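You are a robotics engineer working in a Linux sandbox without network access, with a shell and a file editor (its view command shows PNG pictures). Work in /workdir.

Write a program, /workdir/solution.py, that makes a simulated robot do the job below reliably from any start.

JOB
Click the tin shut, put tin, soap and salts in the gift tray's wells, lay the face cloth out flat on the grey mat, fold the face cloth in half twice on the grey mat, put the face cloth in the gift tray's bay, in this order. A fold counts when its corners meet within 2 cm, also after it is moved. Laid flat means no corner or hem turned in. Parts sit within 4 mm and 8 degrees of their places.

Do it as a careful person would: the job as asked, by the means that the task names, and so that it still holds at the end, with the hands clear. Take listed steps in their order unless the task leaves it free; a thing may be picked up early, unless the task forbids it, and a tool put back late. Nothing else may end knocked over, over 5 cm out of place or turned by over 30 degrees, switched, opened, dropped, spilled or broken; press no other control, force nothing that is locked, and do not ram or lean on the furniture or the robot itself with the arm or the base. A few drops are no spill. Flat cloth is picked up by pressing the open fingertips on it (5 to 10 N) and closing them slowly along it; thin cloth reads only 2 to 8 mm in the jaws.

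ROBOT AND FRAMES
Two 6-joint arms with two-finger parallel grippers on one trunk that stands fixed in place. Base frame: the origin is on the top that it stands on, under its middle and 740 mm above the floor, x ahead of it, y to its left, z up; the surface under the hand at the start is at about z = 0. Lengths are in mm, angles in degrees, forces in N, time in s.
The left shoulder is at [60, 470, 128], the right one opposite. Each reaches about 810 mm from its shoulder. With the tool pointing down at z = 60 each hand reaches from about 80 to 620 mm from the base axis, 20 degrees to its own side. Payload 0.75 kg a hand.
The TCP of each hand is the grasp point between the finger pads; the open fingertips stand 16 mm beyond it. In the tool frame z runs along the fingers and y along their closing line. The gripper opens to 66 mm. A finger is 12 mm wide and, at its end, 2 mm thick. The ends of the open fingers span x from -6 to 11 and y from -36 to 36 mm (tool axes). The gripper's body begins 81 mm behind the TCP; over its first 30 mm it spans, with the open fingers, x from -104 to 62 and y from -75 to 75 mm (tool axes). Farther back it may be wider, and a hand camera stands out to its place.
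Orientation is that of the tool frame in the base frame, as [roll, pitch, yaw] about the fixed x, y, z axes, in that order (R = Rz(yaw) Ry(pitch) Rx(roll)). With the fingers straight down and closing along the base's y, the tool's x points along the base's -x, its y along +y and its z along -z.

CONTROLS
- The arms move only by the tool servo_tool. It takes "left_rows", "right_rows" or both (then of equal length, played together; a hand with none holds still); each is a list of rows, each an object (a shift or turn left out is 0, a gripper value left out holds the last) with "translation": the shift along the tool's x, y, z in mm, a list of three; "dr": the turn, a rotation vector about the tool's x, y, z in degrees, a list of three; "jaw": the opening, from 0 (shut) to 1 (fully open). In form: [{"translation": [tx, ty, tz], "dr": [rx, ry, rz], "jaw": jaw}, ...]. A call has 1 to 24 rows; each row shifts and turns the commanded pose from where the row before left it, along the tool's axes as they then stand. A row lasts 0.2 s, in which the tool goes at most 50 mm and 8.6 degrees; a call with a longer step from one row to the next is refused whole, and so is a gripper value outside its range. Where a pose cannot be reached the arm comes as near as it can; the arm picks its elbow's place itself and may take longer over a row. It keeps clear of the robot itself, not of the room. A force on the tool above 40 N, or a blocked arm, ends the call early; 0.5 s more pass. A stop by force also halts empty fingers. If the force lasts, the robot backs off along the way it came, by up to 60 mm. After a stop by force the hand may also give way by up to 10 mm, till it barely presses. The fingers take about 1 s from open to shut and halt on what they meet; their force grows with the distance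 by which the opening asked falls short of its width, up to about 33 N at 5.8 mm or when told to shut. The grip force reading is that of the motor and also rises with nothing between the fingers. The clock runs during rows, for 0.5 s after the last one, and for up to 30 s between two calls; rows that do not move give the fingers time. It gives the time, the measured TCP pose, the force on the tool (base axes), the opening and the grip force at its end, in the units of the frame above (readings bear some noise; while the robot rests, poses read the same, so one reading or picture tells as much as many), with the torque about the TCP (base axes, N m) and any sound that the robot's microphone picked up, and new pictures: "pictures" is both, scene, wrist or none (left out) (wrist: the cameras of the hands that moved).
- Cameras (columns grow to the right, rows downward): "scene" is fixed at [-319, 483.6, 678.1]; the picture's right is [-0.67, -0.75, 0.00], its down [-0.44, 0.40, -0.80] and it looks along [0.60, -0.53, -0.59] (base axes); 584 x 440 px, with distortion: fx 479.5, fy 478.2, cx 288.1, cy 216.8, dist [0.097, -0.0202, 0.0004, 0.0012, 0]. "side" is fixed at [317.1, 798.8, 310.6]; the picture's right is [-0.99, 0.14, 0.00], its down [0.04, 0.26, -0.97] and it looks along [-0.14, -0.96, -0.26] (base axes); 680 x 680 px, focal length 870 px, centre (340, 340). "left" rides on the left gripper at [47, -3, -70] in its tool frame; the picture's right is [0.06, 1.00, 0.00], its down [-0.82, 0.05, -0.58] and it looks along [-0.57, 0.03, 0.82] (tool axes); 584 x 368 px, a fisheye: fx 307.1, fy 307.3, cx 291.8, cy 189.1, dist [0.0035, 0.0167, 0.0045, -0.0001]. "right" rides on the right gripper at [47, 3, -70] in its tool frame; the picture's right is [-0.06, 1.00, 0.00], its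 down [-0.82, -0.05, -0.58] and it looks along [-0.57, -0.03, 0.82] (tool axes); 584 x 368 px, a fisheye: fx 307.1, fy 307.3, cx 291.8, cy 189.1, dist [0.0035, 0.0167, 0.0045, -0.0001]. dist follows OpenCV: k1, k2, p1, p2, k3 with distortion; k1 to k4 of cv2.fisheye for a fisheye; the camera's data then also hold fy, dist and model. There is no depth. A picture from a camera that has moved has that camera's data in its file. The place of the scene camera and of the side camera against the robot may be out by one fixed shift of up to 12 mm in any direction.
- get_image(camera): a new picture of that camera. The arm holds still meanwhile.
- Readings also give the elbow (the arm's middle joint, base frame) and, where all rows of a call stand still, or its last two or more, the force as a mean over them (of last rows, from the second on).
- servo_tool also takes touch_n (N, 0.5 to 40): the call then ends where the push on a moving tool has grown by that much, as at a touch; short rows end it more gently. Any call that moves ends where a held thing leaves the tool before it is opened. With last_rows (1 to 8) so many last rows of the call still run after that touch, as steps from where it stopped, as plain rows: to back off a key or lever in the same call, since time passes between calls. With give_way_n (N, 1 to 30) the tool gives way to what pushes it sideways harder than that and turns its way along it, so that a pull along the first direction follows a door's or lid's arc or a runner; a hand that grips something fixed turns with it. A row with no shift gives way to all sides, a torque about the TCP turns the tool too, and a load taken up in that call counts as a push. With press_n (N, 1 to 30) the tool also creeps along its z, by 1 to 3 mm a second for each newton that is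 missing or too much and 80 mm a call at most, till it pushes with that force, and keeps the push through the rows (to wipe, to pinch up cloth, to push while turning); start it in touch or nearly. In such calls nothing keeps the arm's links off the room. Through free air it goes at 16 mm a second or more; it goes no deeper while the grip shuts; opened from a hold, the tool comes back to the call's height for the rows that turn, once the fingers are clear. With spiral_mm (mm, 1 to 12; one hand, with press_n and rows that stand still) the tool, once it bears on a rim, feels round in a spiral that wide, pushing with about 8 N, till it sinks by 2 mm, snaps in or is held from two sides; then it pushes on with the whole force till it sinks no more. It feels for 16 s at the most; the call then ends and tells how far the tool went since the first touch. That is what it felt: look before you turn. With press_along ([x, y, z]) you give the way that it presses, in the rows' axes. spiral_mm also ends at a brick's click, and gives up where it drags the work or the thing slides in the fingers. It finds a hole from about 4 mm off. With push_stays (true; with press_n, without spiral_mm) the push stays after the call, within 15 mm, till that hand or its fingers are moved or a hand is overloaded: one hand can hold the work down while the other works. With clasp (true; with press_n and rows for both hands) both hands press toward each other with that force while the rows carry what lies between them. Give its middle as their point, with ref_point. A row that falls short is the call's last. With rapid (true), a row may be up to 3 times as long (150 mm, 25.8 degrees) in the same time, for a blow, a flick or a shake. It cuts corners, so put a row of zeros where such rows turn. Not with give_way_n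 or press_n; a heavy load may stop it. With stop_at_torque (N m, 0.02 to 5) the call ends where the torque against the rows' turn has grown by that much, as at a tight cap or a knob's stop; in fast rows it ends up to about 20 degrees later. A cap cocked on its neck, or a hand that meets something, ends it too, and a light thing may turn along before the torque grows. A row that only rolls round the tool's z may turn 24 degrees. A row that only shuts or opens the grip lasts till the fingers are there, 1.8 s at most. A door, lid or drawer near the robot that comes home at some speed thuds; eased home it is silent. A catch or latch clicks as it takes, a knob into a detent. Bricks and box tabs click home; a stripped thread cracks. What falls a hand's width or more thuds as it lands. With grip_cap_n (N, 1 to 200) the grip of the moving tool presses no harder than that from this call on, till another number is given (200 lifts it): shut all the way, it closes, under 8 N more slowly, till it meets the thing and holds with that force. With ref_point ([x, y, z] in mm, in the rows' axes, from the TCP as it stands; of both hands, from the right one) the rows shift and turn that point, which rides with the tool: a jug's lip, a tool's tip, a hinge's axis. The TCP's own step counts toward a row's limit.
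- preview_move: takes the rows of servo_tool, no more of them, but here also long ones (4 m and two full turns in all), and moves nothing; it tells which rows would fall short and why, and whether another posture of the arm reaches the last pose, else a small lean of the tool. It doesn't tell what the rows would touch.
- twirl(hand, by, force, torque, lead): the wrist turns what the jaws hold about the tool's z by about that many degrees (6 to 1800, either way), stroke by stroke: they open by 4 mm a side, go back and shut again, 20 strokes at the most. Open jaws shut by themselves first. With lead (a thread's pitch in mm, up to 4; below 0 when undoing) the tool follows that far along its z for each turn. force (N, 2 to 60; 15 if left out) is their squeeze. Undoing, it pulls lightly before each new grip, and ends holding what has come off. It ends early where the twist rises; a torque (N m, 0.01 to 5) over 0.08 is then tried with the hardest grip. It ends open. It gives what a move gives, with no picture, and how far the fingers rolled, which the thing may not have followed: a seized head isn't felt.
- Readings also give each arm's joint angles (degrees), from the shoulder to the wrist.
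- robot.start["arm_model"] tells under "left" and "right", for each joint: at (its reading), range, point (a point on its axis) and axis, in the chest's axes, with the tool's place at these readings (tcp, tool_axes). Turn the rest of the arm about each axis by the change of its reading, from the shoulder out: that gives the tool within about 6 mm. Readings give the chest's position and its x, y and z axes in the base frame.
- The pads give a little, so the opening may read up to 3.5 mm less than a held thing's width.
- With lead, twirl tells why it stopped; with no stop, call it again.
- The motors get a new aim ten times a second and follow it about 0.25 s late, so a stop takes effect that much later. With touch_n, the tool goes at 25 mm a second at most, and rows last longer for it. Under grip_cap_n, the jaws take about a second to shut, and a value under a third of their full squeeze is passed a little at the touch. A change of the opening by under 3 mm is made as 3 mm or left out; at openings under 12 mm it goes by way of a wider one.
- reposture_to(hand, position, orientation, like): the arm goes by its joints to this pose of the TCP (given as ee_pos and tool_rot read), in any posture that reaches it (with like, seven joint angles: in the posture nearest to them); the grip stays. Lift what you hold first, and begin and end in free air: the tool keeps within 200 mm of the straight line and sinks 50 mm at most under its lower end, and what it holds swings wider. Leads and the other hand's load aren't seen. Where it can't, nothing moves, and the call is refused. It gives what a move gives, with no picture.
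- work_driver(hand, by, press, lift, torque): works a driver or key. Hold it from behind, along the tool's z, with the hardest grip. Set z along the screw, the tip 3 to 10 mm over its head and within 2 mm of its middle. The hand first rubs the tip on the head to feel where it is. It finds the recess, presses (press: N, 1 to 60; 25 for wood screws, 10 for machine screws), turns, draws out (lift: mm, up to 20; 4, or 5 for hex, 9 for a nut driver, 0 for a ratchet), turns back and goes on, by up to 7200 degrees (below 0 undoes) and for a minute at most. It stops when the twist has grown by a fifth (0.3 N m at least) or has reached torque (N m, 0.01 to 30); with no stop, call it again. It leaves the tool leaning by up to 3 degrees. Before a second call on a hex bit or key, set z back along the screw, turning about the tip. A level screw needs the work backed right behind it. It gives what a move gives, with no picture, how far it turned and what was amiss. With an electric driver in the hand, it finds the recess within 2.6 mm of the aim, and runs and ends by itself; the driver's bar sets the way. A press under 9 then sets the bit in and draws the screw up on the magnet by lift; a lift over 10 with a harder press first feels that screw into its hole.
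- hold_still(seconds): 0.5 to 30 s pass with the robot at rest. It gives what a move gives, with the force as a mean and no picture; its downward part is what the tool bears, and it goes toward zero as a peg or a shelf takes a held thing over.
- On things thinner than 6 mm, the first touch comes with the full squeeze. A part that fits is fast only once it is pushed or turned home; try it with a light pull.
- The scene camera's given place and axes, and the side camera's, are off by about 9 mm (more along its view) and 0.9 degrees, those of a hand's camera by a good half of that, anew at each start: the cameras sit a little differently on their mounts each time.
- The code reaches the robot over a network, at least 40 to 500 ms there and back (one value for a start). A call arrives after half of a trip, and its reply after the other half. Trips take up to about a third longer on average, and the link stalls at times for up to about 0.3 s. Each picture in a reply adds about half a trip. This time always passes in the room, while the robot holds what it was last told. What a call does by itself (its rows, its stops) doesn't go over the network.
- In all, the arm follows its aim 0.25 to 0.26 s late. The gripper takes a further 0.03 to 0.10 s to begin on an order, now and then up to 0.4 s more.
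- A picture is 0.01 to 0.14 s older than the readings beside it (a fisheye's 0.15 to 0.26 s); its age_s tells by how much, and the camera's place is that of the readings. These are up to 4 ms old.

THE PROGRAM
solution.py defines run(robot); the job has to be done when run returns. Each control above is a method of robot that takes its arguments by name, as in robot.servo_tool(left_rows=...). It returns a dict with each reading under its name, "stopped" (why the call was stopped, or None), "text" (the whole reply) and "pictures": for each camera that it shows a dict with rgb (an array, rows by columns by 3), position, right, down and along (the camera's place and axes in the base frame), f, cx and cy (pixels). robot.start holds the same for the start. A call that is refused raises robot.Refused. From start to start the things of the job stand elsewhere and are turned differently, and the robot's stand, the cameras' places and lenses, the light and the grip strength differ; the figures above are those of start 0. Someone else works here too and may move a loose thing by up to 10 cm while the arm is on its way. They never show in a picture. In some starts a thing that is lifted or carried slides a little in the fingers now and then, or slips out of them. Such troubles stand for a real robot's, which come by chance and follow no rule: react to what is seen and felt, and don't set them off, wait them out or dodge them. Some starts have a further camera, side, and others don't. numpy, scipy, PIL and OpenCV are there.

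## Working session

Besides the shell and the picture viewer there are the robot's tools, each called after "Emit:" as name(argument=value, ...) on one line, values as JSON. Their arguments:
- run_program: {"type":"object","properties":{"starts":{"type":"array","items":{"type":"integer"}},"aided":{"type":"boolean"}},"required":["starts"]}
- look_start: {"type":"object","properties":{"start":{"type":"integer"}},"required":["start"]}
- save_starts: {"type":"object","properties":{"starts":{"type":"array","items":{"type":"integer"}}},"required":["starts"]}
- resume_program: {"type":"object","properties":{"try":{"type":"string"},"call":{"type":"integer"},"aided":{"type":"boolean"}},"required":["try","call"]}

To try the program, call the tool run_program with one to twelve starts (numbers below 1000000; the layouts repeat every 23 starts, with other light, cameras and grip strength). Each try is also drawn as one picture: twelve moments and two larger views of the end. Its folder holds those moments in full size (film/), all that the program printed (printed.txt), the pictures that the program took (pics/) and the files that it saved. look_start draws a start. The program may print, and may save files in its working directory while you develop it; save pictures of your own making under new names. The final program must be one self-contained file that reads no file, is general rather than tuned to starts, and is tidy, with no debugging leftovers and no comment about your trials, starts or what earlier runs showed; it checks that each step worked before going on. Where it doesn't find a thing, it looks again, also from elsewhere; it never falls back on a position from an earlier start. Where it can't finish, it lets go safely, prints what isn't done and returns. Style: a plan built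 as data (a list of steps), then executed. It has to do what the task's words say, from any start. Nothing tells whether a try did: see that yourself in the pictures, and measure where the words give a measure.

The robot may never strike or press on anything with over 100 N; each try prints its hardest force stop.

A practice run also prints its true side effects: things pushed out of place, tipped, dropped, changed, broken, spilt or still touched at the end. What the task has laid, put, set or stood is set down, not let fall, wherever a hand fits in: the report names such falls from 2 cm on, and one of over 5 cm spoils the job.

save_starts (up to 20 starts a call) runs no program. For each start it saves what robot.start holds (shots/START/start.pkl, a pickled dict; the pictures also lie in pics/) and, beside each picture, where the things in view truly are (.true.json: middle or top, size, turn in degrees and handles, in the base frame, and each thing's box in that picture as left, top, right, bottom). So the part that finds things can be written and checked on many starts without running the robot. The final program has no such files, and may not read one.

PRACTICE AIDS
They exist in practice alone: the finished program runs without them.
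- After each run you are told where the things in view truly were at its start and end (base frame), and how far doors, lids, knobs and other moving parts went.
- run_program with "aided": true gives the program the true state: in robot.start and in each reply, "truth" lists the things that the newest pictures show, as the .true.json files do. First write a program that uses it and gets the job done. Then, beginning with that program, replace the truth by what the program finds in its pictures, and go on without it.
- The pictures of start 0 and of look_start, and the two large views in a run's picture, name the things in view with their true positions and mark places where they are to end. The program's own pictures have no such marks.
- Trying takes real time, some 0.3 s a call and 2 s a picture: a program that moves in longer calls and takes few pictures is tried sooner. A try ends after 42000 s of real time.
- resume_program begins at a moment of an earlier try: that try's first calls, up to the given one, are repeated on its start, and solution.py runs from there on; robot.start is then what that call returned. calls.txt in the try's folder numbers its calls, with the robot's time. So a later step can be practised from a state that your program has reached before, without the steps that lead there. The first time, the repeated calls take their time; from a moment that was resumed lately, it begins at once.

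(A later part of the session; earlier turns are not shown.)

```bash
cd /workdir; cat src/h_hands.py; cat dev/e28.py
```

```text
# ---------------------------------------------------------------- cloth moves

class Hem:
    """One hand's part in a fold. It takes the hem `inset` from a corner, one finger beyond the hem, and turns it
    over till that corner lies `bias` off the lying one. Both come with their neighbours along their hems."""

    DEPTH, GAP, DRAG, RISE, LEAN, OPEN = 46.0, 60.0, 25.0, 85.0, 45, 40.0
    FLAP, EDGE, SKIM = {1: (0.2, 53.0), 2: (0.15, 41.0)}, {1: 3.0, 2: 15.0}, 3.0

    def __init__(self, arm, corners, lying, inset, layers, bias=(0.0, 0.0), twist=0.0, length=CLOTH_SIDE):
        self.arm, self.inset, self.layers, self.bias, self.length = arm, inset, layers, bias, length
        self.corner, self.along = corners[0], unit(corners[1] - corners[0])
        self.lying, self.lying_along = lying[0], unit(lying[1] - lying[0])
        self.side = np.sign(across(self.along) @ (self.lying - self.corner))
        self.way = across(self.along) * self.side
        self.twist = twist + wrap(bearing(self.lying_along) - bearing(self.along))
        self.tilt = self.end_tilt = self.lean = 0.0
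        self.taut = None

    def upright(self):
        point = self.corner + self.along * self.inset + self.way * (self.DEPTH - self.GAP / 2)
        yaw = bearing(self.along if self.layers == 1 else -self.along)
        return stance(point, 0, self.arm.facing(point, yaw), self.along * self.tilt)

    def grip(self, height=0.0):
        """The pose for the pinch, leaning so that one finger meets the cloth as the other meets the mat."""
        back = -self.along * height * math.tan(math.radians(self.tilt))
        return swung(shifted(self.upright(), back, height), self.way * (2 + 2.5 * self.layers))

    def drawn(self, draw):
        return shifted(self.upright(), -self.way * draw, LAYER * self.layers + 6)

    def follow(self, corner):
        """Take the lying corner where it is seen. A strip that one hand draws has swung about that hand."""
        if self.layers > 1:
            swing = (self.lying - corner) @ self.along / ((corner - self.taut[:2]) @ self.way)
            self.twist += self.side * math.degrees(swing)
        self.lying = corner

    def end(self):
        """Where to let go. The flap in the jaws grows with what the taut cloth lacks of its length."""
        flap = np.polyval(self.FLAP[self.layers], self.length - (self.lying - self.taut[:2]) @ self.way)
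        along = heading(bearing(self.along) + self.twist)
        point = self.lying + self.bias + along * self.inset - across(along) * self.side * flap
        height = LAYER * (self.layers + 1) + self.OPEN / 2 * math.sin(math.radians(self.lean))
        return stance(point, height, self.taut[3] + self.twist, along * self.end_tilt)

    def arc(self, tenths):
        """Poses along the way over. At the top the fingers keep out of the camera's line to the lying corner;
        then they come to lean so that the flap falls forward."""
        end, aside = self.end(), -self.along * (4 + self.end_tilt / 2) * (self.layers > 1)
        return [swung(self.taut + (end - self.taut) * (1 - math.cos(angle)) / 2
                      + np.r_[0, 0, self.RISE, 0, aside] * math.sin(angle),
                      -self.way * self.lean * np.clip(angle - math.pi / 2, 0, 1))
                for angle in np.multiply(tenths, math.pi / 10)]

    def release(self):
        """The poses by which the open fingers draw out from under the flap."""
        end = self.arc([10])[0]
        out = end - np.r_[50 * tool_frame(end)[:3, 2], 0, 0, 0]
        return [out, swung(shifted(out, up=30), self.way * self.lean)]

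    def wipe(self):
        """The poses by which shut fingertips sweep over the flap, just above it, to push out what stands in a ridge."""
        along, end = heading(bearing(self.along) + self.twist), self.end()
        point = self.lying + self.bias + along * 25
        return [np.r_[point - across(along) * self.side * back, 2 * LAYER * self.layers + up, end[3:]]
                for back, up in ((85, 35), (85, self.SKIM + 5), (80, self.SKIM), (10, self.SKIM), (10, 40))]

    def trial(self, changes):
        other = copy.copy(self)
        vars(other).update(changes)
        return other

    def first_poses(self, draw):
        return [shifted(self.drawn(draw), up=35), self.drawn(draw), self.grip(), self.grip(60)]

    def last_poses(self):
        return self.release() + self.arc((10, 9, 8, 6, 4, 2)) + self.wipe()[::3] * (self.layers > 1)

    def after(self, draw):
        """The hem as it should be after that draw."""
        return self.trial({"taut": self.drawn(draw), "lying": self.lying - self.way * (draw + self.DRAG)})


class Hands:
    """The ways of looking at, sliding, pinching and laying cloth."""

    VIEWS = ((470, 150, -20), (520, -150, -20), (520, 90, -20), (540, -90, -20), (540, 0, -20))
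    LEAST_GAP = {1: 2.5, 2: 5.2, 4: 7.5}  # by the number of layers in the jaws
    STARTS = [{"tilt": tilt} for tilt in sorted(range(-36, 37, 4), key=abs)]
    ENDS = [{"lean": lean, "end_tilt": tilt}
            for lean in range(Hem.LEAN, -1, -5) for tilt in sorted(range(-24, 25, 4), key=abs)]

    def __init__(self, world):
        self.world, self.rig = world, world.rig
        self.left, self.right = world.arms

    def glance(self, arm, point, distance, twist, tilt, height):
        """The cloth in two pictures from one pose, the fingers open and shut, each filling in the other."""
        self.world.park(self.left if arm is self.right else self.right)
        camera = self.world.look(arm, point, distance, twist, tilt, 25)
        if camera is None:
            return None
        self.rig.stay([arm], 6, jaw=0, pictures="wrist")
        shut = self.world.camera(arm)
        darker = cv2.GaussianBlur(brightness(camera.rgb) - brightness(shut.rgb), (0, 0), 1.5) > 30
        hidden = ndimage.binary_dilation(ndimage.binary_opening(darker, iterations=2), iterations=4)
        shut.rgb = np.where(hidden[..., None], camera.rgb, shut.rgb)
        return ClothView(shut, height)

    def view(self, arm, point, height=CLOTH_HEIGHT, scale=1.0):
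        """The most complete view that can be had of the cloth near a point; None if it does not show."""
        best = None
        for distance, twist, tilt in self.VIEWS:
            view = self.glance(arm, point, distance * scale, twist, tilt, height)
            if view is None or view.area < 3000:
                if best is None and view is not None:
                    return None
                continue
            print("   view", view.middle, "area %.2f" % (view.area / CLOTH_SIDE ** 2), "open %.2f" % view.open.mean())  # DEBUG
            best = view if best is None or view.open.mean() > best.open.mean() else best
            if view.whole:
                break
            point = view.middle
        return best

    def fits(self, arm, pose, room=20):
        return self.world.headroom(pose) > 0.3 * room and self.world.can_stand(arm, pose, room)

    def leaned(self, arm, pose, axis=None, most=45):
        """The pose with the least added lean that suits the arm, along `axis` if given; None if there is none."""
        ways = [heading(arm.outward(pose) + more) for more in (0, 45, -45, 90, -90, 135, -135, 180)]
        for lean in range(0, most + 1, 3):
            for way in (ways if axis is None else [axis, -axis])[:None if lean else 1]:
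                candidate = pose + np.r_[0, 0, 0, 0, way * lean]
                if self.fits(arm, candidate):
                    return candidate
        return None

    def reach(self, arm, pose, axis=None):
        found = self.leaned(arm, pose, axis)
        if found is None:
            print("! unreachable", arm.side, pose)  # DEBUG
            raise Trouble("the face cloth is out of the " + arm.side + " hand's reach")
        return found

    def come_down(self, poses, gap, height):
        """Bring the fingertips from above to `height` over their poses."""
        if len(poses) == 1:
            self.world.park(self.left if self.right in poses else self.right)
        return all(self.world.travel(arm, self.reach(arm, shifted(pose, up=60)), jaw=gap, rest=0)
                   for arm, pose in sorted(poses.items(), key=lambda item: item[0] is self.left)) and all(
            self.rig.move({arm: [shifted(pose, up=up)] for arm, pose in poses.items()}, speed=70, rest=0)
            for up in (height + 8, height))

    def rise(self, arms):
        paths = {}
        for arm in arms:
            above = shifted(arm.goal, up=50)
            suited = self.leaned(arm, above) if self.fits(arm, arm.goal) else None
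            paths[arm] = [above if suited is None else suited]
        self.rig.move(paths, speed=120, rest=0)

    def slide(self, strokes, force=4.0, height=9):
        """Press shut fingertips on the cloth and draw it along; `strokes` gives each arm's line of points."""
        for apart in (8, 16, 24, 32):
            paths = {}
            for arm, points in strokes.items():
                side = 1 if arm is self.right else -1
                poses = [stance(point, 0, 90 * side, (-6, apart * side)) if len(strokes) > 1
                         else stance(point, 0, arm.outward(np.mean(points, 0))) for point in points]
                paths[arm] = np.array([self.reach(arm, pose) for pose in poses])
            if len(paths) == 1 or min(room_between(*poses) for poses in zip(*paths.values())) > 15:
                break
        else:
            raise Trouble("the hands have no room side by side")
        if self.come_down({arm: path[0] for arm, path in paths.items()}, 0, height):
            run = np.r_[0, np.cumsum(np.max([norm(np.diff(path[:, :2], axis=0)) for path in paths.values()], 0) + 1)]
            marks = np.r_[np.linspace(0, run[-1], int(np.clip(run[-1] / 18, 3, 16)) + 1)[1:], run[-1]]
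            self.rig.play({arm: [None] * 7 + [shifted(np.array([np.interp(mark, run, values) for values in path.T]),
                                                      up=height) for mark in marks]
                           for arm, path in paths.items()}, press_n=force)
        self.rise(strokes)

    def stroke(self, arm, lines, lean=0):
        """Pass shut fingertips along each line of points in space, without pressing."""
        for line in lines:
            way = unit(line[-1, :2] - line[0, :2])
            poses = [self.reach(arm, stance(point, point[2], arm.outward(line[0]), way * lean)) for point in line]
            self.world.travel(arm, shifted(poses[0], up=30), height=line[0, 2] + 30, jaw=0, rest=0)
            if self.rig.lower(arm, poses[0], (8, 0), rest=0):
                self.rig.go(arm, *poses[1:], speed=45)
            self.rise([arm])
            print("!  stroked", tell(self, getattr(self, "way", None)), trueC(self)[2, :2].round())  # DEBUG

    def pinch(self, grips, layers, height, force, gap):
        """Press the open fingertips down from `height` over their poses and close them slowly on all the layers."""
        down = np.mean([-tool_frame(pose)[2, :3] for pose in grips.values()], 0)
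        if all(self.rig.move({arm: [shifted(pose, up=up)] for arm, pose in grips.items()}, speed=70, rest=0)
               for up in (height + 9, height)):
            for still in (7, 3, 3):
                gaps = {arm: min(arm.gap, gap) * np.r_[np.ones(still), 2 / 3, 1 / 3, 0] for arm in grips}
                if self.rig.stay(grips, still + 4, jaw=gaps, press_n=force, press_along=unit(down).tolist()):
                    break
        if not self.holds(grips, layers):
            raise Trouble("the face cloth was not caught in all its layers")

    def holds(self, arms, layers=1):
        return all(self.LEAST_GAP[layers] < arm.gap < 30 and arm.grip > 2 for arm in arms)

    def carry(self, paths, speed, **options):
        arrived = self.rig.move(paths, speed=speed, **options)
        if not self.holds(paths):
            raise Trouble("the face cloth slipped from the fingers")
        if not arrived:
            raise Trouble("the hand was held up on its way with the face cloth")

    def suit(self, hems, options, poses):
        """Give each hem one of the earliest options whose poses suit its arm and keep the hands apart."""
        fitting = []
        for hem in hems:
            trials = ((rank, option, poses(hem.trial(option))) for rank, option in enumerate(options))
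            suited = (trial for trial in trials if all(self.fits(hem.arm, pose) for pose in trial[2]))
            fitting.append(list(islice(suited, 6)))
        for choice in sorted(product(*fitting), key=lambda choice: sum(rank ** 2 for rank, _, _ in choice)):
            if len(hems) == 1 or min(map(room_between, choice[0][2], choice[1][2])) > 35:
                for hem, (_, option, _) in zip(hems, choice):
                    vars(hem).update(option)
                return True
        return False

    def lay_out_moves(self, hems, draw):
        """Tilt the hands as little, and lean them at the end as far, as may be; the draw, cut short if need be."""
        for draw in np.r_[np.arange(draw, 10, -12), 10]:
            if (self.suit(hems, self.STARTS, lambda hem: hem.first_poses(draw))
                    and self.suit(hems, self.ENDS, lambda hem: hem.after(draw).last_poses())):
                return draw
        raise Trouble("there is no room to fold the face cloth")

    def close_view(self, arm, height):
        """The cloth in the newest picture, from close by; what is dark beyond and between the fingertips is shadow."""
        camera = self.world.camera(arm)
        tips = camera.pixels(carry(arm.true_tool(), TIP + np.outer([-1, 1], [0, arm.gap / 2, 0])))
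        rows, columns = np.indices(camera.rgb.shape[:2])
        between = np.abs(columns - tips[:, 0].mean()) < np.ptp(tips[:, 0]) / 2 - 15
        return ClothView(camera, height, between | (rows < tips[:, 1].min() - 20))

    def sight_corner(self, hem, corner, legs):
        found = self.close_view(hem.arm, Hem.EDGE[hem.layers]).corner_near(corner, legs)
        print("!  corner", None if found is None else (found - corner).round(1))  # DEBUG
        return found

    def aim(self, hems):
        """From the top of the arc, see where the lying corners are; a cloth that has swung round lands askew."""
        seen = [self.sight_corner(hem, hem.lying, (hem.lying_along * 90, -hem.way * 70)) for hem in hems]
        if all(corner is not None for corner in seen):
            swing = (seen[0] - hems[0].lying - seen[-1] + hems[-1].lying) @ hems[0].way
            for hem in hems:
                hem.bias = hem.bias - hems[0].along * 0.36 * np.clip(swing, -14, 14)
        for hem, corner in zip(hems, seen):
            if corner is not None:
                hem.follow(corner)
        if not all(self.fits(hem.arm, pose, 8) for hem in hems for pose in hem.last_poses()):
            self.suit(hems, self.ENDS, Hem.last_poses)
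            print("!  resuit", [(h.lean, h.end_tilt) for h in hems])  # DEBUG

    def turn_over(self, hems, draw):
        """Pinch the hems, draw the cloth taut, carry them over onto the lying corners and let the flaps fall."""
        rig, arms, layers = self.rig, [hem.arm for hem in hems], hems[0].layers
        draw = self.lay_out_moves(hems, draw)
        print("!  plan", round(draw), [(h.tilt, h.lean, h.end_tilt) for h in hems], uv(self, hems[0].way, hems[0].lying))  # DEBUG
        if self.left not in arms:
            self.world.park(self.left)
        for hem in hems[::-1]:
            self.world.travel(hem.arm, hem.grip(60), jaw=Hem.GAP, rest=0)
        rig.move({hem.arm: [hem.grip(45)] for hem in hems}, speed=70, rest=2, pictures="wrist")
        for hem in hems:
            hem.corner = self.sight_corner(hem, hem.corner, (hem.along * 90, hem.way * 60))
            if hem.corner is None:
                raise Trouble("the face cloth is not where it was")
        self.pinch({hem.arm: hem.grip() for hem in hems}, layers, LAYER * layers + 3, 6, Hem.GAP)
        print("!  took", [arm.gap for arm in arms], [(hem.arm.pose() - hem.grip())[:3].round() for hem in hems], uv(self, hems[0].way, hems[0].lying))  # DEBUG
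        closer = (hems[-1].grip() - hems[0].grip() - arms[-1].pose() + arms[0].pose())[:2] @ hems[0].along
        for hem in hems:
            hem.inset += closer / 2
        self.carry({hem.arm: [hem.drawn(3), hem.drawn(draw)] for hem in hems}, 70)
        for hem in hems:
            hem.taut = np.r_[hem.arm.pose()[:3], hem.arm.goal[3:]]
            hem.lying = hem.lying - hem.way * (draw + Hem.DRAG)
        print("!  taut", [hem.taut[:3].round(1) for hem in hems], uv(self, hems[0].way, hems[0].lying))  # DEBUG
        self.carry({hem.arm: hem.arc(range(1, 6)) for hem in hems}, 90, rest=2, pictures="wrist")
        self.aim(hems)
        print("!  apex", ["%.1f" % (hem.length - (hem.lying - hem.taut[:2]) @ hem.way) for hem in hems], uv(self, hems[0].way, hems[0].lying))  # DEBUG
        self.carry({hem.arm: hem.arc(range(6, 10)) for hem in hems}, 80, rest=0)
        self.carry({hem.arm: hem.arc([10]) for hem in hems}, 60)
        print("!  down", [(arm.pose() - arm.goal)[:3].round() for arm in arms], uv(self, hems[0].way, hems[0].lying))  # DEBUG
        rig.stay(arms, 3, jaw=Hem.OPEN)
        print("!  open", uv(self, hems[0].way, hems[0].lying))  # DEBUG
        rig.move({hem.arm: hem.release() for hem in hems}, speed=70, rest=2, pictures="wrist")
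        print("!  done", uv(self, hems[0].way, hems[0].lying), tell(self, hems[0].way))  # DEBUG

    def wipe(self, hem):
        poses = hem.wipe()
        self.rig.go(hem.arm, *poses[:2], speed=80, jaw=0)
        self.rig.go(hem.arm, *poses[2:4], speed=50)
        self.rig.go(hem.arm, poses[4], speed=80, rest=4, jaw=FULL_GAP, pictures="wrist")
        print("!  wiped", uv(self, hem.way, hem.lying), tell(self, hem.way))  # DEBUG

_plan=plan
def plan(W):
    steps=_plan(W); F=steps[6].action.__self__; n=variant(); print('! V',n,*VARY(n)); out=[]
    for k,name in ((6,'lay_flat'),(7,'fold_once'),(8,'fold_twice'),(9,'neaten'),(10,'pack')):
        def wrapped(k=k,f=getattr(F,name)):
            snap(F,str(k)); print('! step',f.__name__[:3],'%.0f'%W.rig.reply['time_s']) if k==6 else 0; f()
        setattr(F,name,wrapped); steps[k]=steps[k]._replace(action=wrapped)
    return steps
VARY=lambda n:()
ECHO=0
```

```bash
cd /workdir; cat src/d_world.py; cat src/e_cloth_view.py
```

```text
# ---------------------------------------------------------------- looking and calibrating

HAND_POINTS = np.array([[x, y, z] for x, y, z in (
    (3, -36, 12), (3, 36, 12), (3, -50, -45), (3, 50, -45), (25, -75, -85), (25, 75, -85), (-25, -75, -85),
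    (-25, 75, -85), (62, 0, -85), (-104, -25, -95), (-104, 25, -95), (-104, 0, -140), (0, 0, -140), (0, 0, -200))])


def room_for_hand(pose, bases):
    """How far a hand at this pose stays from the mast and the arms' bases."""
    points = carry(tool_frame(pose), HAND_POINTS)
    mast = norm(points[:, :2] + np.outer(np.maximum(points[:, 2] - 80, 0), [0.3, 0]))
    room = (mast - np.interp(points[:, 2], [60, 75, 95, 110], [50, 35, 35, 24])).min()
    for base in bases:
        room = min(room, (norm(points[:, :2] - base) - np.where(points[:, 2] < 25, 112, 78)).min())
    return room


def room_between(first, second):
    """How far two hands at these poses stay from each other."""
    way = unit(first[:2] - second[:2])
    near, far = (carry(tool_frame(pose), HAND_POINTS)[:, :2] @ way for pose in (second, first))
    return far.min() - near.max()


class Sighting:
    """A shape seen by a hand's camera, with the arm's readings at that moment."""

    def __init__(self, arm, thing, fit, play):
        self.arm, self.thing, self.local = arm, thing, fit.local
        self.joints, self.read = arm.joints, arm.read
        spread = 0.36 * np.linalg.inv(fit.information + np.diag([1e-3] * 3 + [1e-2] * 3))
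        spread += np.diag(np.repeat(play, 3) ** 2)
        self.whiten = np.linalg.cholesky(np.linalg.inv(spread)).T


class World:
    """Where tray and mat are, and the arms' calibration against them."""

    def __init__(self, rig):
        self.rig = rig
        self.arms = (rig.left, rig.right)
        self.places = {}
        self.sightings = []

    @property
    def tray(self):
        return self.places[TRAY]

    @property
    def mat(self):
        return self.places[MAT]

    def can_stand(self, arm, pose, room=15):
        return room_for_hand(pose, [other.base for other in self.arms]) > room and arm.reaches(pose)

    def headroom(self, pose):
        """How far the hand's body stays above the tray and the filled wells."""
        points = carry(inverse(self.tray) @ tool_frame(pose), HAND_POINTS[2:])
        tops = np.where(outside_box(points, (0, 0), TRAY_SIZE) < 12, TRAY_TOP, 0.0)
        tops[outside_box(points, (0, TIN_WELL[1]), (186, 60)) < 18] = 68
        return (points[:, 2] - tops).min()

    def rest_pose(self, arm):
        """Out of the other arm's way, high over the table."""
        point = arm.base + [210, -0.1 * arm.base[1]]
        return stance(point, 220, arm.outward(point))

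    def park(self, arm, **options):
        rest = self.rest_pose(arm)
        if norm(arm.goal[:3] - rest[:3]) > 5 and not self.travel(arm, rest, **options):
            free = stance(arm.goal[:2] + [60, 0], arm.goal[2] + 80, arm.goal[3])
            if not (self.rig.go(arm, free, speed=80) and self.travel(arm, rest, **options)):
                raise Trouble("the " + arm.side + " arm is held up")

    def within_reach(self, arm, pose):
        """The pose, drawn at its height toward the arm's rest as far as it must be."""
        way = (self.rest_pose(arm) - pose) * [1, 1, 0, 1, 1, 1]
        return next((pose + way * share for share in np.arange(0, 1, 0.04) if arm.reaches(pose + way * share)), pose)

    def travel(self, arm, pose, height=110, speed=220, **options):
        """Go to a pose by way of a safe height."""
        path = []
        if norm(pose[:2] - arm.goal[:2]) > 30:
            first, last = (shifted(end, up=max(height - end[2], 0)) for end in (arm.goal, pose))
            count = math.ceil(max(norm((last - first)[:3]) / 88, norm((last - first)[3:]) / 21))
            shares = np.linspace(0, 1, count + 1)[int(arm.goal[2] >= height):count + int(pose[2] < height)]
            path = [self.within_reach(arm, first + (last - first) * share) for share in shares]
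        return self.rig.go(arm, *path, pose, speed=speed, **options)

    def vantage(self, arm, target, distance, twist, tilt, aim):
        """A pose near the wished one whose camera sees `target` at the angle `aim` from the fingers' line."""
        wishes = sorted(((abs(more) / 30 + abs(lean) / 8 + (1 - near) * 14, more, lean, near)
                         for more in range(-150, 151, 30) for lean in (-16, -8, 0, 8, 16, 32, 48)
                         for near in (1.0, 0.9, 0.8)))
        for _, more, lean, near in wishes:
            yaw = arm.outward(target) + twist + more
            pose = stance((0, 0), 0, yaw, heading(yaw) * (tilt + lean))
            tool = tool_frame(pose)
            sight = tool[:3, :3] @ turn([0, -aim, 0])[:, 2]
            pose[:3] += raised(target, 0) - sight * distance * near - carry(tool, arm.mount[:3, 3])
            if pose[2] > 100 and abs(tilt + lean) < 40 and self.can_stand(arm, pose, 40):
                return pose
        return None

    def camera(self, arm):
        """The arm's newest picture, placed by the calibration."""
        if arm.side not in self.rig.reply["pictures"]:
            self.rig.stay([arm], 2, pictures="wrist")
        camera = Camera(self.rig.reply["pictures"][arm.side])
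        camera.place = arm.true_tool() @ arm.mount
        return camera

    def look(self, arm, target, distance, twist, tilt, aim=30):
        """A picture of the target by that arm's camera, or None if it cannot get there."""
        pose = self.vantage(arm, target, distance, twist, tilt, aim)
        if pose is None:
            return None
        other = self.arms[arm is self.arms[0]]
        if norm(other.goal[:2] - pose[:2]) < 330:
            self.park(other)
        self.travel(arm, pose, rest=2, jaw=FULL_GAP, pictures="wrist")
        return self.camera(arm)

    def clear_for(self, thing, camera):
        """The pixels in which nothing known hides the thing's edges."""
        clear = clear_mask(camera.rgb) & ~ndimage.binary_dilation(cloth_mask(camera.rgb), iterations=4)
        if thing is MAT and TRAY in self.places:
            clear &= ~box_mask(camera, self.tray, TRAY_SIZE, TRAY_TOP, 15)
        return clear

    def level(self, place):
        return flat_frame(place[0, 3], place[1, 3], bearing(place[:, 0]))

    def discover(self, arm, thing, spots, part):
        """Search the table for a thing, from one spot after another."""
        for spot, twist in spots:
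            for enough in (part, 0.7 * part):
                camera = self.look(arm, spot, 430, twist, -28)
                if camera is None:
                    break
                fit = thing.find(camera, self.clear_for(thing, camera))
                if thing.trusts(fit, enough):
                    self.places[thing] = self.level(camera.place @ fit.local)
                    self.note(arm, thing, fit)
                    return True
                if not thing.trusts(fit, 0.2):
                    break
                spot = (camera.place @ fit.local)[:2, 3]
        return False

    def note(self, arm, thing, fit):
        self.sightings.append(Sighting(arm, thing, fit, (0.1, 0.05) if thing is None else (0.7, 0.15)))
        self.adjust()

    def sight(self, arm, thing, camera):
        """Add the picture's view of a thing that is already known to the calibration."""
        clear = self.clear_for(thing, camera)
        fit = max((thing.fit(camera, self.places[thing], reach, clear) for reach in (8, 24)),
                  key=lambda fit: fit.agreed)
        if thing.trusts(fit, 0.25) and norm((camera.place @ fit.local - self.places[thing])[:3, 3]) < 45:
            self.note(arm, thing, fit)
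            return True
        return False

    def follow_tray(self, camera, hidden=False, search=False):
        """Update the tray's place from a picture; False if the picture does not bear it out."""
        clear = clear_mask(camera.rgb) & ~ndimage.binary_dilation(cloth_mask(camera.rgb) | hidden, iterations=4)
        fits = [TRAY.fit(camera, self.tray, reach, clear, True) for reach in (8, 24)]
        if search and max(fit.share for fit in fits) < 0.5:
            fits += [TRAY.fit(camera, place, 12, clear, True) for place in TRAY.search(camera, clear)]
        for fit in sorted(fits, key=lambda fit: -fit.agreed * fit.share):
            place = self.level(camera.place @ fit.local)
            moved = norm((place - self.tray)[:2, 3])
            share, agreed = (0.2, 14) if moved < 2 else (0.28, 20) if moved < 8 else (0.5, 70)
            print("   tray", fit.agreed, "%.2f" % fit.share, (inverse(self.tray) @ place)[:2, 3])  # DEBUG
            if fit.share > share and fit.agreed > agreed:
                self.places[TRAY] = place
                return True
        return False

    def sight_fingers(self, arm, camera):
        """Tie the camera to the fingertips that it sees."""
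        fit = finger_edges(arm.gap).fit(camera, camera.place @ inverse(arm.mount), 8, np.ones(camera.rgb.shape[:2]))
        if fit.share > 0.8:
            self.note(arm, None, fit)

    def adjust(self):
        """Fit joint offsets, camera mounts and the things' places to all sightings."""
        things = list(self.places)
        priors = np.tile([1.0, 0.7, 0.7, 2.5, 2.5, 2.5, 5, 5, 5, 0.5, 0.5, 0.5], 2)

        def unpack(values):
            arms = {arm: (part[:6], arm.given_mount @ nudge(part[6:]))
                    for arm, part in zip(self.arms, values[:24].reshape(2, 12))}
            places = {thing: self.places[thing] @ flat_frame(*part)
                      for thing, part in zip(things, values[24:].reshape(-1, 3))}
            return arms, places

        def misses(values):
            arms, places = unpack(values)
            rows = [values[:24] / priors]
            for seen in self.sightings:
                offsets, mount = arms[seen.arm]
                expected = inverse(mount)
                if seen.thing is not None:
                    expected = expected @ inverse(seen.arm.correction(seen.joints, offsets) @ seen.read)
                    expected = expected @ places[seen.thing]
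                miss = expected @ inverse(seen.local)
                rows.append(seen.whiten @ np.r_[miss[:3, 3], turn_of(miss[:3, :3])])
            return np.concatenate(rows)

        mounts = [inverse(arm.given_mount) @ arm.mount for arm in self.arms]
        values = [np.r_[arm.offsets, mount[:3, 3], turn_of(mount[:3, :3])] for arm, mount in zip(self.arms, mounts)]
        solved = least_squares(misses, np.concatenate(values + [np.zeros(3 * len(things))]),
                               loss="soft_l1", f_scale=2.0, max_nfev=12, ftol=1e-3)
        arms, self.places = unpack(solved.x)
        for arm, (offsets, mount) in arms.items():
            before = arm.pose()
            arm.offsets, arm.mount = offsets, mount
            arm.goal = arm.goal + arm.pose() - before
        print("   adjust", len(self.sightings), "chi %.2f" % np.abs(solved.fun).mean(), np.abs(solved.fun).max().round(1), solved.x[:24], self.tray[:2, 3])  # DEBUG

    def survey(self):
        """Find tray and mat, and calibrate each arm on several views of them."""
        left, right = self.arms
        for arm in self.arms:
            self.rig.unlock(arm, self.rest_pose(arm))
        self.rig.move({arm: [self.rest_pose(arm)] for arm in self.arms}, speed=220, jaw=FULL_GAP)
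        if not self.discover(left, TRAY, [((260, 170), 90), ((260, 20), 150), ((200, 280), -150), ((400, 170), 150),
                                          ((150, 120), 150)], 0.45):
            raise Trouble("the gift tray was not found")
        for distance, twist, tilt in ((350, 150, -25), (260, 60, -5), (240, -30, 0), (330, -130, -15)):
            camera = self.look(left, self.tray[:2, 3], distance, twist, tilt)
            if camera is not None and self.sight(left, TRAY, camera) and tilt >= -5:
                camera.place = left.true_tool() @ left.mount
                self.sight_fingers(left, camera)
        if not self.discover(right, MAT, [((190, -170), -150), ((190, -170), 150), ((300, -250), -150),
                                          ((250, -50), -150), ((250, -350), 150)], 0.5):
            raise Trouble("the grey mat was not found")
        between = (self.tray[:2, 3] + self.mat[:2, 3]) / 2
        for arm, target, distance, twist, tilt in (
                (right, self.mat[:2, 3], 370, -60, -20), (right, between, 350, 0, 10),
                (right, self.mat[:2, 3], 400, 60, -20), (right, self.mat[:2, 3], 310, 150, -5),
                (left, between, 380, -150, -35), (left, self.mat[:2, 3], 370, 0, 12)):
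            camera = self.look(arm, target, distance, twist, tilt)
            for thing in (MAT, TRAY) if camera is not None else ():
                self.sight(arm, thing, camera)
                camera.place = arm.true_tool() @ arm.mount
            if camera is not None and arm is right and tilt >= -5:
                self.sight_fingers(arm, camera)


# ---------------------------------------------------------------- the cloth in pictures

CLOTH_SIDE, CLOTH_HEIGHT, LAYER = 280.0, 3.0, 6.0


def fit_line(points):
    """A point on the best line, its direction (first point to last) and the points' scatter."""
    middle = points.mean(0)
    _, spread, axes = np.linalg.svd(points - middle, full_matrices=False)
    return middle, axes[0] * np.sign(axes[0] @ (points[-1] - points[0])), spread[1] / math.sqrt(len(points))


def meeting(point_a, way_a, point_b, way_b):
    return point_a + way_a * ((point_b - point_a) @ across(way_b)) / (way_a @ across(way_b) + 1e-9)


class Corner:
    """A corner of the cloth's outline; `flaw` is small for a true corner that lies flat."""

    def __init__(self, point, inward, angle, flaw):
        self.point, self.inward, self.angle, self.flaw = point, inward, angle, flaw

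    def inside(self, depth):
        return self.point + depth * heading(self.inward)


def outside_polygon(points, polygon):
    """How far each point lies outside a polygon; below 0 inside it."""
    polygon = np.asarray(polygon, np.float32)
    return np.array([-cv2.pointPolygonTest(polygon, (float(x), float(y)), True) for x, y in points])


class Sheet:
    """The four-sided figure that fits an outline where it is `shown`. Its corners: far right, far left, near left,
    near right."""

    def __init__(self, outline, shown=slice(None)):
        corners = cv2.boxPoints(cv2.minAreaRect(outline.astype(np.float32))).astype(float)
        corners = np.array(sorted(corners, key=lambda corner: (bearing(corner - corners.mean(0)) + 90) % 360))
        for reach in (16, 6, 4):
            lines = [self.edge(outline[shown], a, b, reach) for a, b in zip(corners, np.roll(corners, -1, 0))]
            corners = np.array([meeting(*lines[k - 1], *lines[k]) for k in range(4)])
        self.corners, self.middle = corners, corners.mean(0)
        self.sides = norm(np.roll(corners, -1, 0) - corners)
        self.ahead = unit(corners[0] + corners[1] - corners[2] - corners[3])
        self.size = np.array([self.sides[1::2].mean(), self.sides[::2].mean()])
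        self.misfit = max(np.abs(outside_polygon(outline[shown], corners)).max(initial=0),
                          outside_polygon(corners, outline).max() - 2)

    @staticmethod
    def edge(outline, start, end, reach):
        way = unit(end - start)
        share = (outline - start) @ way / norm(end - start)
        near = (np.abs((outline - start) @ across(way)) < reach) & (np.abs(share - 0.5) < 0.44)
        return fit_line(outline[near][np.argsort(share[near])])[:2] if near.sum() > 12 else (start, way)

    def corner(self, index):
        return Corner(self.corners[index], bearing(self.middle - self.corners[index]), 90.0, 0.0)

    def from_open_corner(self, offsets):
        """Points at these distances ahead and to the right of the near left corner."""
        return self.corners[2] + np.asarray(offsets) @ unit(self.corners[[1, 3]] - self.corners[2])


class ClothView:
    """The cloth's outline on the table, anticlockwise in steps of 2 mm, from one picture."""

    STEP = 2.0

    def __init__(self, camera, z=CLOTH_HEIGHT, surely=False):
        self.camera, self.clear = camera, clear_mask(camera.rgb, 3, surely)
        self.outline, self.open = np.zeros((0, 2)), np.zeros(0, bool)
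        red, green, blue = np.moveaxis(cv2.GaussianBlur(camera.rgb, (0, 0), 0.8).astype(int), -1, 0)
        pink, glare = cloth_mask(camera.rgb), (red > 240) & (blue > 185) & (green - blue < 24)
        labels, _ = ndimage.label(pink | glare)
        patches = []
        for label in np.flatnonzero(np.bincount(labels[pink], minlength=1) > 300):
            pixels = np.argwhere(pink & (labels == label))[:, ::-1]
            middle = camera.on_plane(pixels.mean(0), z)
            if -120 < middle[0] < 620 and abs(middle[1]) < 750:
                patches.append((labels == label) & hull_mask(pixels, pink.shape))
        self.mask = ndimage.binary_fill_holes(max(patches, key=np.sum)) if patches else None
        if patches:
            self.trace(z)

    def trace(self, z):
        fine = cv2.resize(cv2.GaussianBlur(self.mask.astype(np.float32), (0, 0), 0.6), None, fx=3, fy=3)
        contours, _ = cv2.findContours((fine > 0.5).astype(np.uint8), cv2.RETR_EXTERNAL, cv2.CHAIN_APPROX_NONE)
        pixels = ndimage.gaussian_filter1d((max(contours, key=len)[:, 0] - 1) / 3, 2, axis=0, mode="wrap")
        points = self.camera.on_plane(pixels, z)[:, :2]
        free = sample(self.clear.astype(np.uint8), pixels, 0) > 0
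        if cv2.contourArea(points.astype(np.float32), True) < 0:
            points, free = points[::-1], free[::-1]
        along = np.r_[0, np.cumsum(np.minimum(norm(np.diff(points, axis=0)), 10))]
        marks = np.arange(0, along[-1], self.STEP)
        self.outline = np.stack([np.interp(marks, along, values) for values in points.T], -1)
        self.open = np.interp(marks, along, free) > 0.99

    @property
    def whole(self):
        return len(self.open) > 0 and self.open.mean() > 0.99

    @property
    def sheet(self):
        return Sheet(self.outline, ndimage.minimum_filter1d(self.open, 11, mode="wrap"))

    @property
    def area(self):
        return cv2.contourArea(self.outline.astype(np.float32)) if len(self.outline) else 0.0

    @property
    def middle(self):
        moments = cv2.moments(self.outline.astype(np.float32))
        return np.array([moments["m10"], moments["m01"]]) / moments["m00"]

    def front(self, way, depth):
        """The point `depth` inside the outline, straight that way from its middle."""
        ray = self.middle + np.outer(np.arange(0, 260, 2.0), way)
        return ray[max(np.flatnonzero(outside_polygon(ray, self.outline) < -depth), default=0)]

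    def corner_near(self, corner, legs, reach=45.0):
        """The corner expected near that point, whose two edges run about along `legs`; None if it does not show."""
        if not len(self.outline):
            return None
        normals = across(unit(np.roll(self.outline, -2, 0) - np.roll(self.outline, 2, 0)))
        ways = unit(legs)
        edges = [self.outline[self.open & (normals @ other > 0.85)] for other in ways[::-1]]
        shifts = np.arange(-reach, reach + 1, 3.0)
        best = (0.0, None)
        for angle in range(-16, 17, 2):
            axes = ways @ turn([0, 0, angle])[:2, :2].T
            votes = []
            for edge, order, length in zip(edges, (1, -1), norm(legs)):
                along, off = ((edge - corner) @ np.linalg.inv(axes[::order])).T
                within = (along > shifts[:, None] + 12) & (along < shifts[:, None] + length)
                votes.append(within @ np.exp(-((off[:, None] - shifts) / 3) ** 2))
            score = votes[0] * votes[1].T
            if score.max() > best[0]:
                best = (score.max(), corner + shifts[list(np.unravel_index(score.argmax(), score.shape))] @ axes, axes)
        if best[0] < 40:
            return None
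        _, corner, axes = best
        lines = []
        for edge, way, length in zip(edges, axes, norm(legs)):
            along = (edge - corner) @ way
            near = (np.abs((edge - corner) @ across(way)) < 4) & (along > 0) & (along < length)
            points = edge[near][np.argsort(along[near])]
            lines.append(fit_line(points)[:2] if np.ptp(along[near]) > 35 else (points.mean(0), way))
        return meeting(*lines[0], *lines[1])

    def dog_eared(self):
        """Whether a corner is rolled back over the twice-folded cloth: its edges cast lines of shadow on the top."""
        spots = self.sheet.from_open_corner(np.mgrid[25:121, 35:126].T)
        pixels = self.camera.pixels(raised(spots.reshape(-1, 2), 5 * LAYER))
        shade, clear = (sample(image.astype(np.float32), pixels).reshape(spots.shape[:2])
                        for image in (self.camera.rgb[..., 1], self.clear))
        shade = ndimage.gaussian_filter(np.log(shade + 10), 1.5)
        lines = (ndimage.grey_closing(shade, 17) - shade) * (ndimage.minimum_filter(clear, 9) > 0.99)
        print("!  lines %.3f" % np.percentile(lines[8:-8, 8:-8], 98))  # DEBUG
        return np.percentile(lines[8:-8, 8:-8], 98) > 0.2

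    def full_square(self):
        """The corners of the square that the cloth would cover if it lay open."""
        best = (-1.0, None)
        for angle in range(90):
            axes = np.array([heading(angle), heading(angle + 90)])
            local = self.outline @ axes.T
            ends = np.array([np.percentile(local, 2, 0) + CLOTH_SIDE / 2, np.percentile(local, 98, 0) - CLOTH_SIDE / 2])
            for x, y in np.ndindex(2, 2):
                centre = np.array([ends[x, 0], ends[y, 1]])
                score = np.exp(-(outside_box(local, centre, (CLOTH_SIDE, CLOTH_SIDE)) / 4) ** 2).sum()
                if score > best[0]:
                    best = (score, box_corners(centre, (CLOTH_SIDE, CLOTH_SIDE)) @ axes)
        return best[1]

    def corners(self, leg=34):
        """The outline's sharp corners, the best first."""
        count, far, near = len(self.outline), round(leg / self.STEP), 3
        if count < 4 * far:
            return []
        before, after = (unit(np.roll(self.outline, shift, 0) - self.outline) for shift in (7, -7))
        bend = np.where((across(after) * before).sum(1) > 0, (before * after).sum(1), -1)
        found = []
        for index in np.flatnonzero((bend > -0.62) & (bend == ndimage.maximum_filter1d(bend, 13, mode="wrap"))):
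            legs = [(index + way * np.arange(near, far + 1)) % count for way in (-1, 1)]
            if not self.open[(index + np.arange(-10, 11)) % count].all():
                continue
            legs = [leg[np.logical_and.accumulate(self.open[leg])] for leg in legs]
            (point_a, way_a, scatter_a), (point_b, way_b, scatter_b) = (fit_line(self.outline[leg]) for leg in legs)
            point = meeting(point_a, way_a, point_b, way_b)
            angle = math.degrees(math.acos(np.clip(way_a @ way_b, -1, 1)))
            flaw = abs(angle - 90) / 10 + scatter_a + scatter_b + norm(self.outline - point).min() / 2
            found.append(Corner(point, bearing(way_a + way_b), angle, flaw))
        return sorted(found, key=lambda corner: corner.flaw)
```

```bash
cd /workdir; ls runs | tail -20; cat runs/115*/printed.txt | cut -c1-400 | head -30; cat dev/tell.py dev/passive.py dev/snap.py dev/build.sh | cut -c1-220; cat dev/t48.py
```

```text
105_start738
105_start739
105_start740
105_start741
105_start742
105_start743
105_start744
105_start745
105_start746
105_start747
106_start604
107_start604
108_start604
109_start604
110_start604
111_start603
112_start603
113_start603
114_start603
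115_start604
wall 235 s | ! V (94, 604) {'to': (215, -150)} / ! before <4:14 al[-7  7  2 -2] ac[ 1  0  5 -6] z[25 15  9  5] top42> / ! slid -3 d0[ 0. -0.] d12[-1.  0.] d3[ 0. -0.] <4:13 al[-7  6  3 -2] ac[ 1  0  5 -6] z[25 15  9  5] top41> / ! corner [ 207. -138.] [0. 1.] / ! pose [ 208. -138.   22. -140.   35.  -42.] [ 86.  39.  88. -82.  29.  14.] / ! in [-9. -4. -1. -1. -1. -1.] moved [[4, -4, 15], [3, -2, 

def corners_now(rig,cam='side'):
    r=rig.robot
    o=r.get_image(camera=cam if cam in r.start['pictures'] else 'scene'); t=truth(o,'face cloth')
    if t is None: t=truth(r.get_image(camera='scene'),'face cloth')
    return t
def tell(F,way=None):
    t=corners_now(F.world.rig)
    if t is None: return 'unseen'
    C=np.array(t['own_corners']); print('   cloth',C.astype(int).tolist(),t['lies_open'],t['top_z'])
    D=norm(C[:,None,:2]-C[None,:,:2]); o=t['lies_open']
    if D.max()<120:
        a=np.array([0,1.]) if way is None else way; Q=(C[:,:2]-C[:,:2].mean(0))@np.array([a,-across(a)]).T
        return '<4:%.0f al%s ac%s z%s top%.0f>'%(D.max(),Q[:,0].round().astype(int),Q[:,1].round().astype(int),C[:,2].astype(int),t['top_z'])
    if max(D[1,2],D[0,3])<60: return '<2: %s %s>'%((C[2]-C[1]).astype(int),(C[3]-C[0]).astype(int))
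    return '<%.2f %s>'%(o,norm(C-np.roll(C,-1,0)).round().astype(int))

def corners_now(rig,cam=None):
    return getattr(rig.robot,'_cloth',None)

def snap(F,tag):
    import pickle
    W,P=F.world,F.packer; names={TRAY:'TRAY',MAT:'MAT',LID:'LID',TIN:'TIN',SHUT_TIN:'SHUT_TIN',SOAP:'SOAP',SALTS:'SALTS'}
    pickle.dump(dict(n=W.rig.robot.n,arms=[a.__dict__ for a in W.arms],W={names[k]:v for k,v in W.places.items()},P={names[k]:v for k,v in P.places.items()},
        seated=[names[k] for k in P.seated],F={k:v for k,v in F.__dict__.items() if v is None or isinstance(v,(np.ndarray,float,int))},
        view=None if F.view is None else {k:v for k,v in F.view.__dict__.items() if k!='camera'}),open('snap_%s.pkl'%tag,'wb'))
    print('   snap',tag,W.rig.robot.n)
def restore(robot,run,s,tag):
    import pickle
    d=pickle.load(open('/workdir/runs/%03d_start%d/snap_%s.pkl'%(run,s,tag),'rb')); rig=Rig.__new__(Rig); rig.robot,rig.reply,rig.snaps=robot,robot.start,0
    rig.left,rig.right=Arm.__new__(Arm),Arm.__new__(Arm)
    for a,x in zip((rig.left,rig.right),d['arms']): a.__dict__=x; a.update(robot.start)
    W=World(rig); g=globals(); W.places={g[k]:v for k,v in d['W'].items()}; P=Packer(W); P.places={g[k]:v for k,v in d['P'].items()}; P.seated={g[k] for k in d['seated']}
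    F=Folder(W,P); F.__dict__.update(d['F'])
    if d['view']: F.view=ClothView.__new__(ClothView); F.view.__dict__=d['view']
    return F
#!/bin/bash
# usage: build.sh [experiment file]   (with logging wrapper)
cd /workdir
if [ -n "$1" ]; then cat src/[a-y]_*.py dev/cals.py "$@" dev/logwrap.py > solution.py; else cat src/[a-z]_*.py dev/logwrap.py > solution.py; fi
python3 -c "import ast;ast.parse(open('solution.py').read())"
import sys,re,glob,numpy as np
np.set_printoptions(suppress=True,linewidth=200,precision=1)
def q(l): return np.array([[int(x) for x in m] for m in re.findall(r'(-?\d+),(-?\d+),(-?\d+)',l)[:4]],float)
def four(l):
    m=re.search(r'<4:(\d+) al\[(.*?)\] ac\[(.*?)\] z\[(.*?)\]',l)
    return None if not m else (int(m[1]),np.array([m[k].split() for k in(2,3,4)],float).T)
f=lambda v:' '.join('%3.0f'%x for x in np.ravel(v))
def desc(Q): return '%s |%s |%s'%(f((Q[0]-Q[1])[:2]),f((Q[2]-Q[3])[:2]),f((Q[:2].mean(0)-Q[2:].mean(0))[:2]))
import os; TAGS=os.environ.get('T','bay').split(',')
print('start variant         | fold1 R(s,x) L(s,x) | max c0-c1 | c2-c3 | mov-lie  z0 || bay max ...'); R=[]
for run in sys.argv[1:]:
  for d in sorted(glob.glob('/workdir/runs/%03d_*'%int(run)),key=lambda d:int(d.split('start')[1])):
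    T=[l[1:].strip() for l in open(d+'/trace.txt') if l.startswith('!')]; g=lambda t:[l for l in T if l.startswith(t)]
    row='%3s %-16s'%(d.split('start')[1],' '.join(g('V')[0].split()[2:]) if g('V') else '')
    D=[l for l in g('done') if not four(l)]
    if D: Q=q(D[-1]); a,b=Q[1]-Q[0],Q[2]-Q[3]; row+='|'+f([a[1],a[0],b[1],b[0]])
    else: row+='|'+' '*15
    for tag in (g('wiped') or g('done'),*(g(t) for t in TAGS)):
        if tag and four(tag[-1]): m,Q=four(tag[-1]); row+=' ||%3d: %s z%2d'%(m,desc(Q),Q[0,2])
    print(row,*g('trouble'),*g('could'))
```

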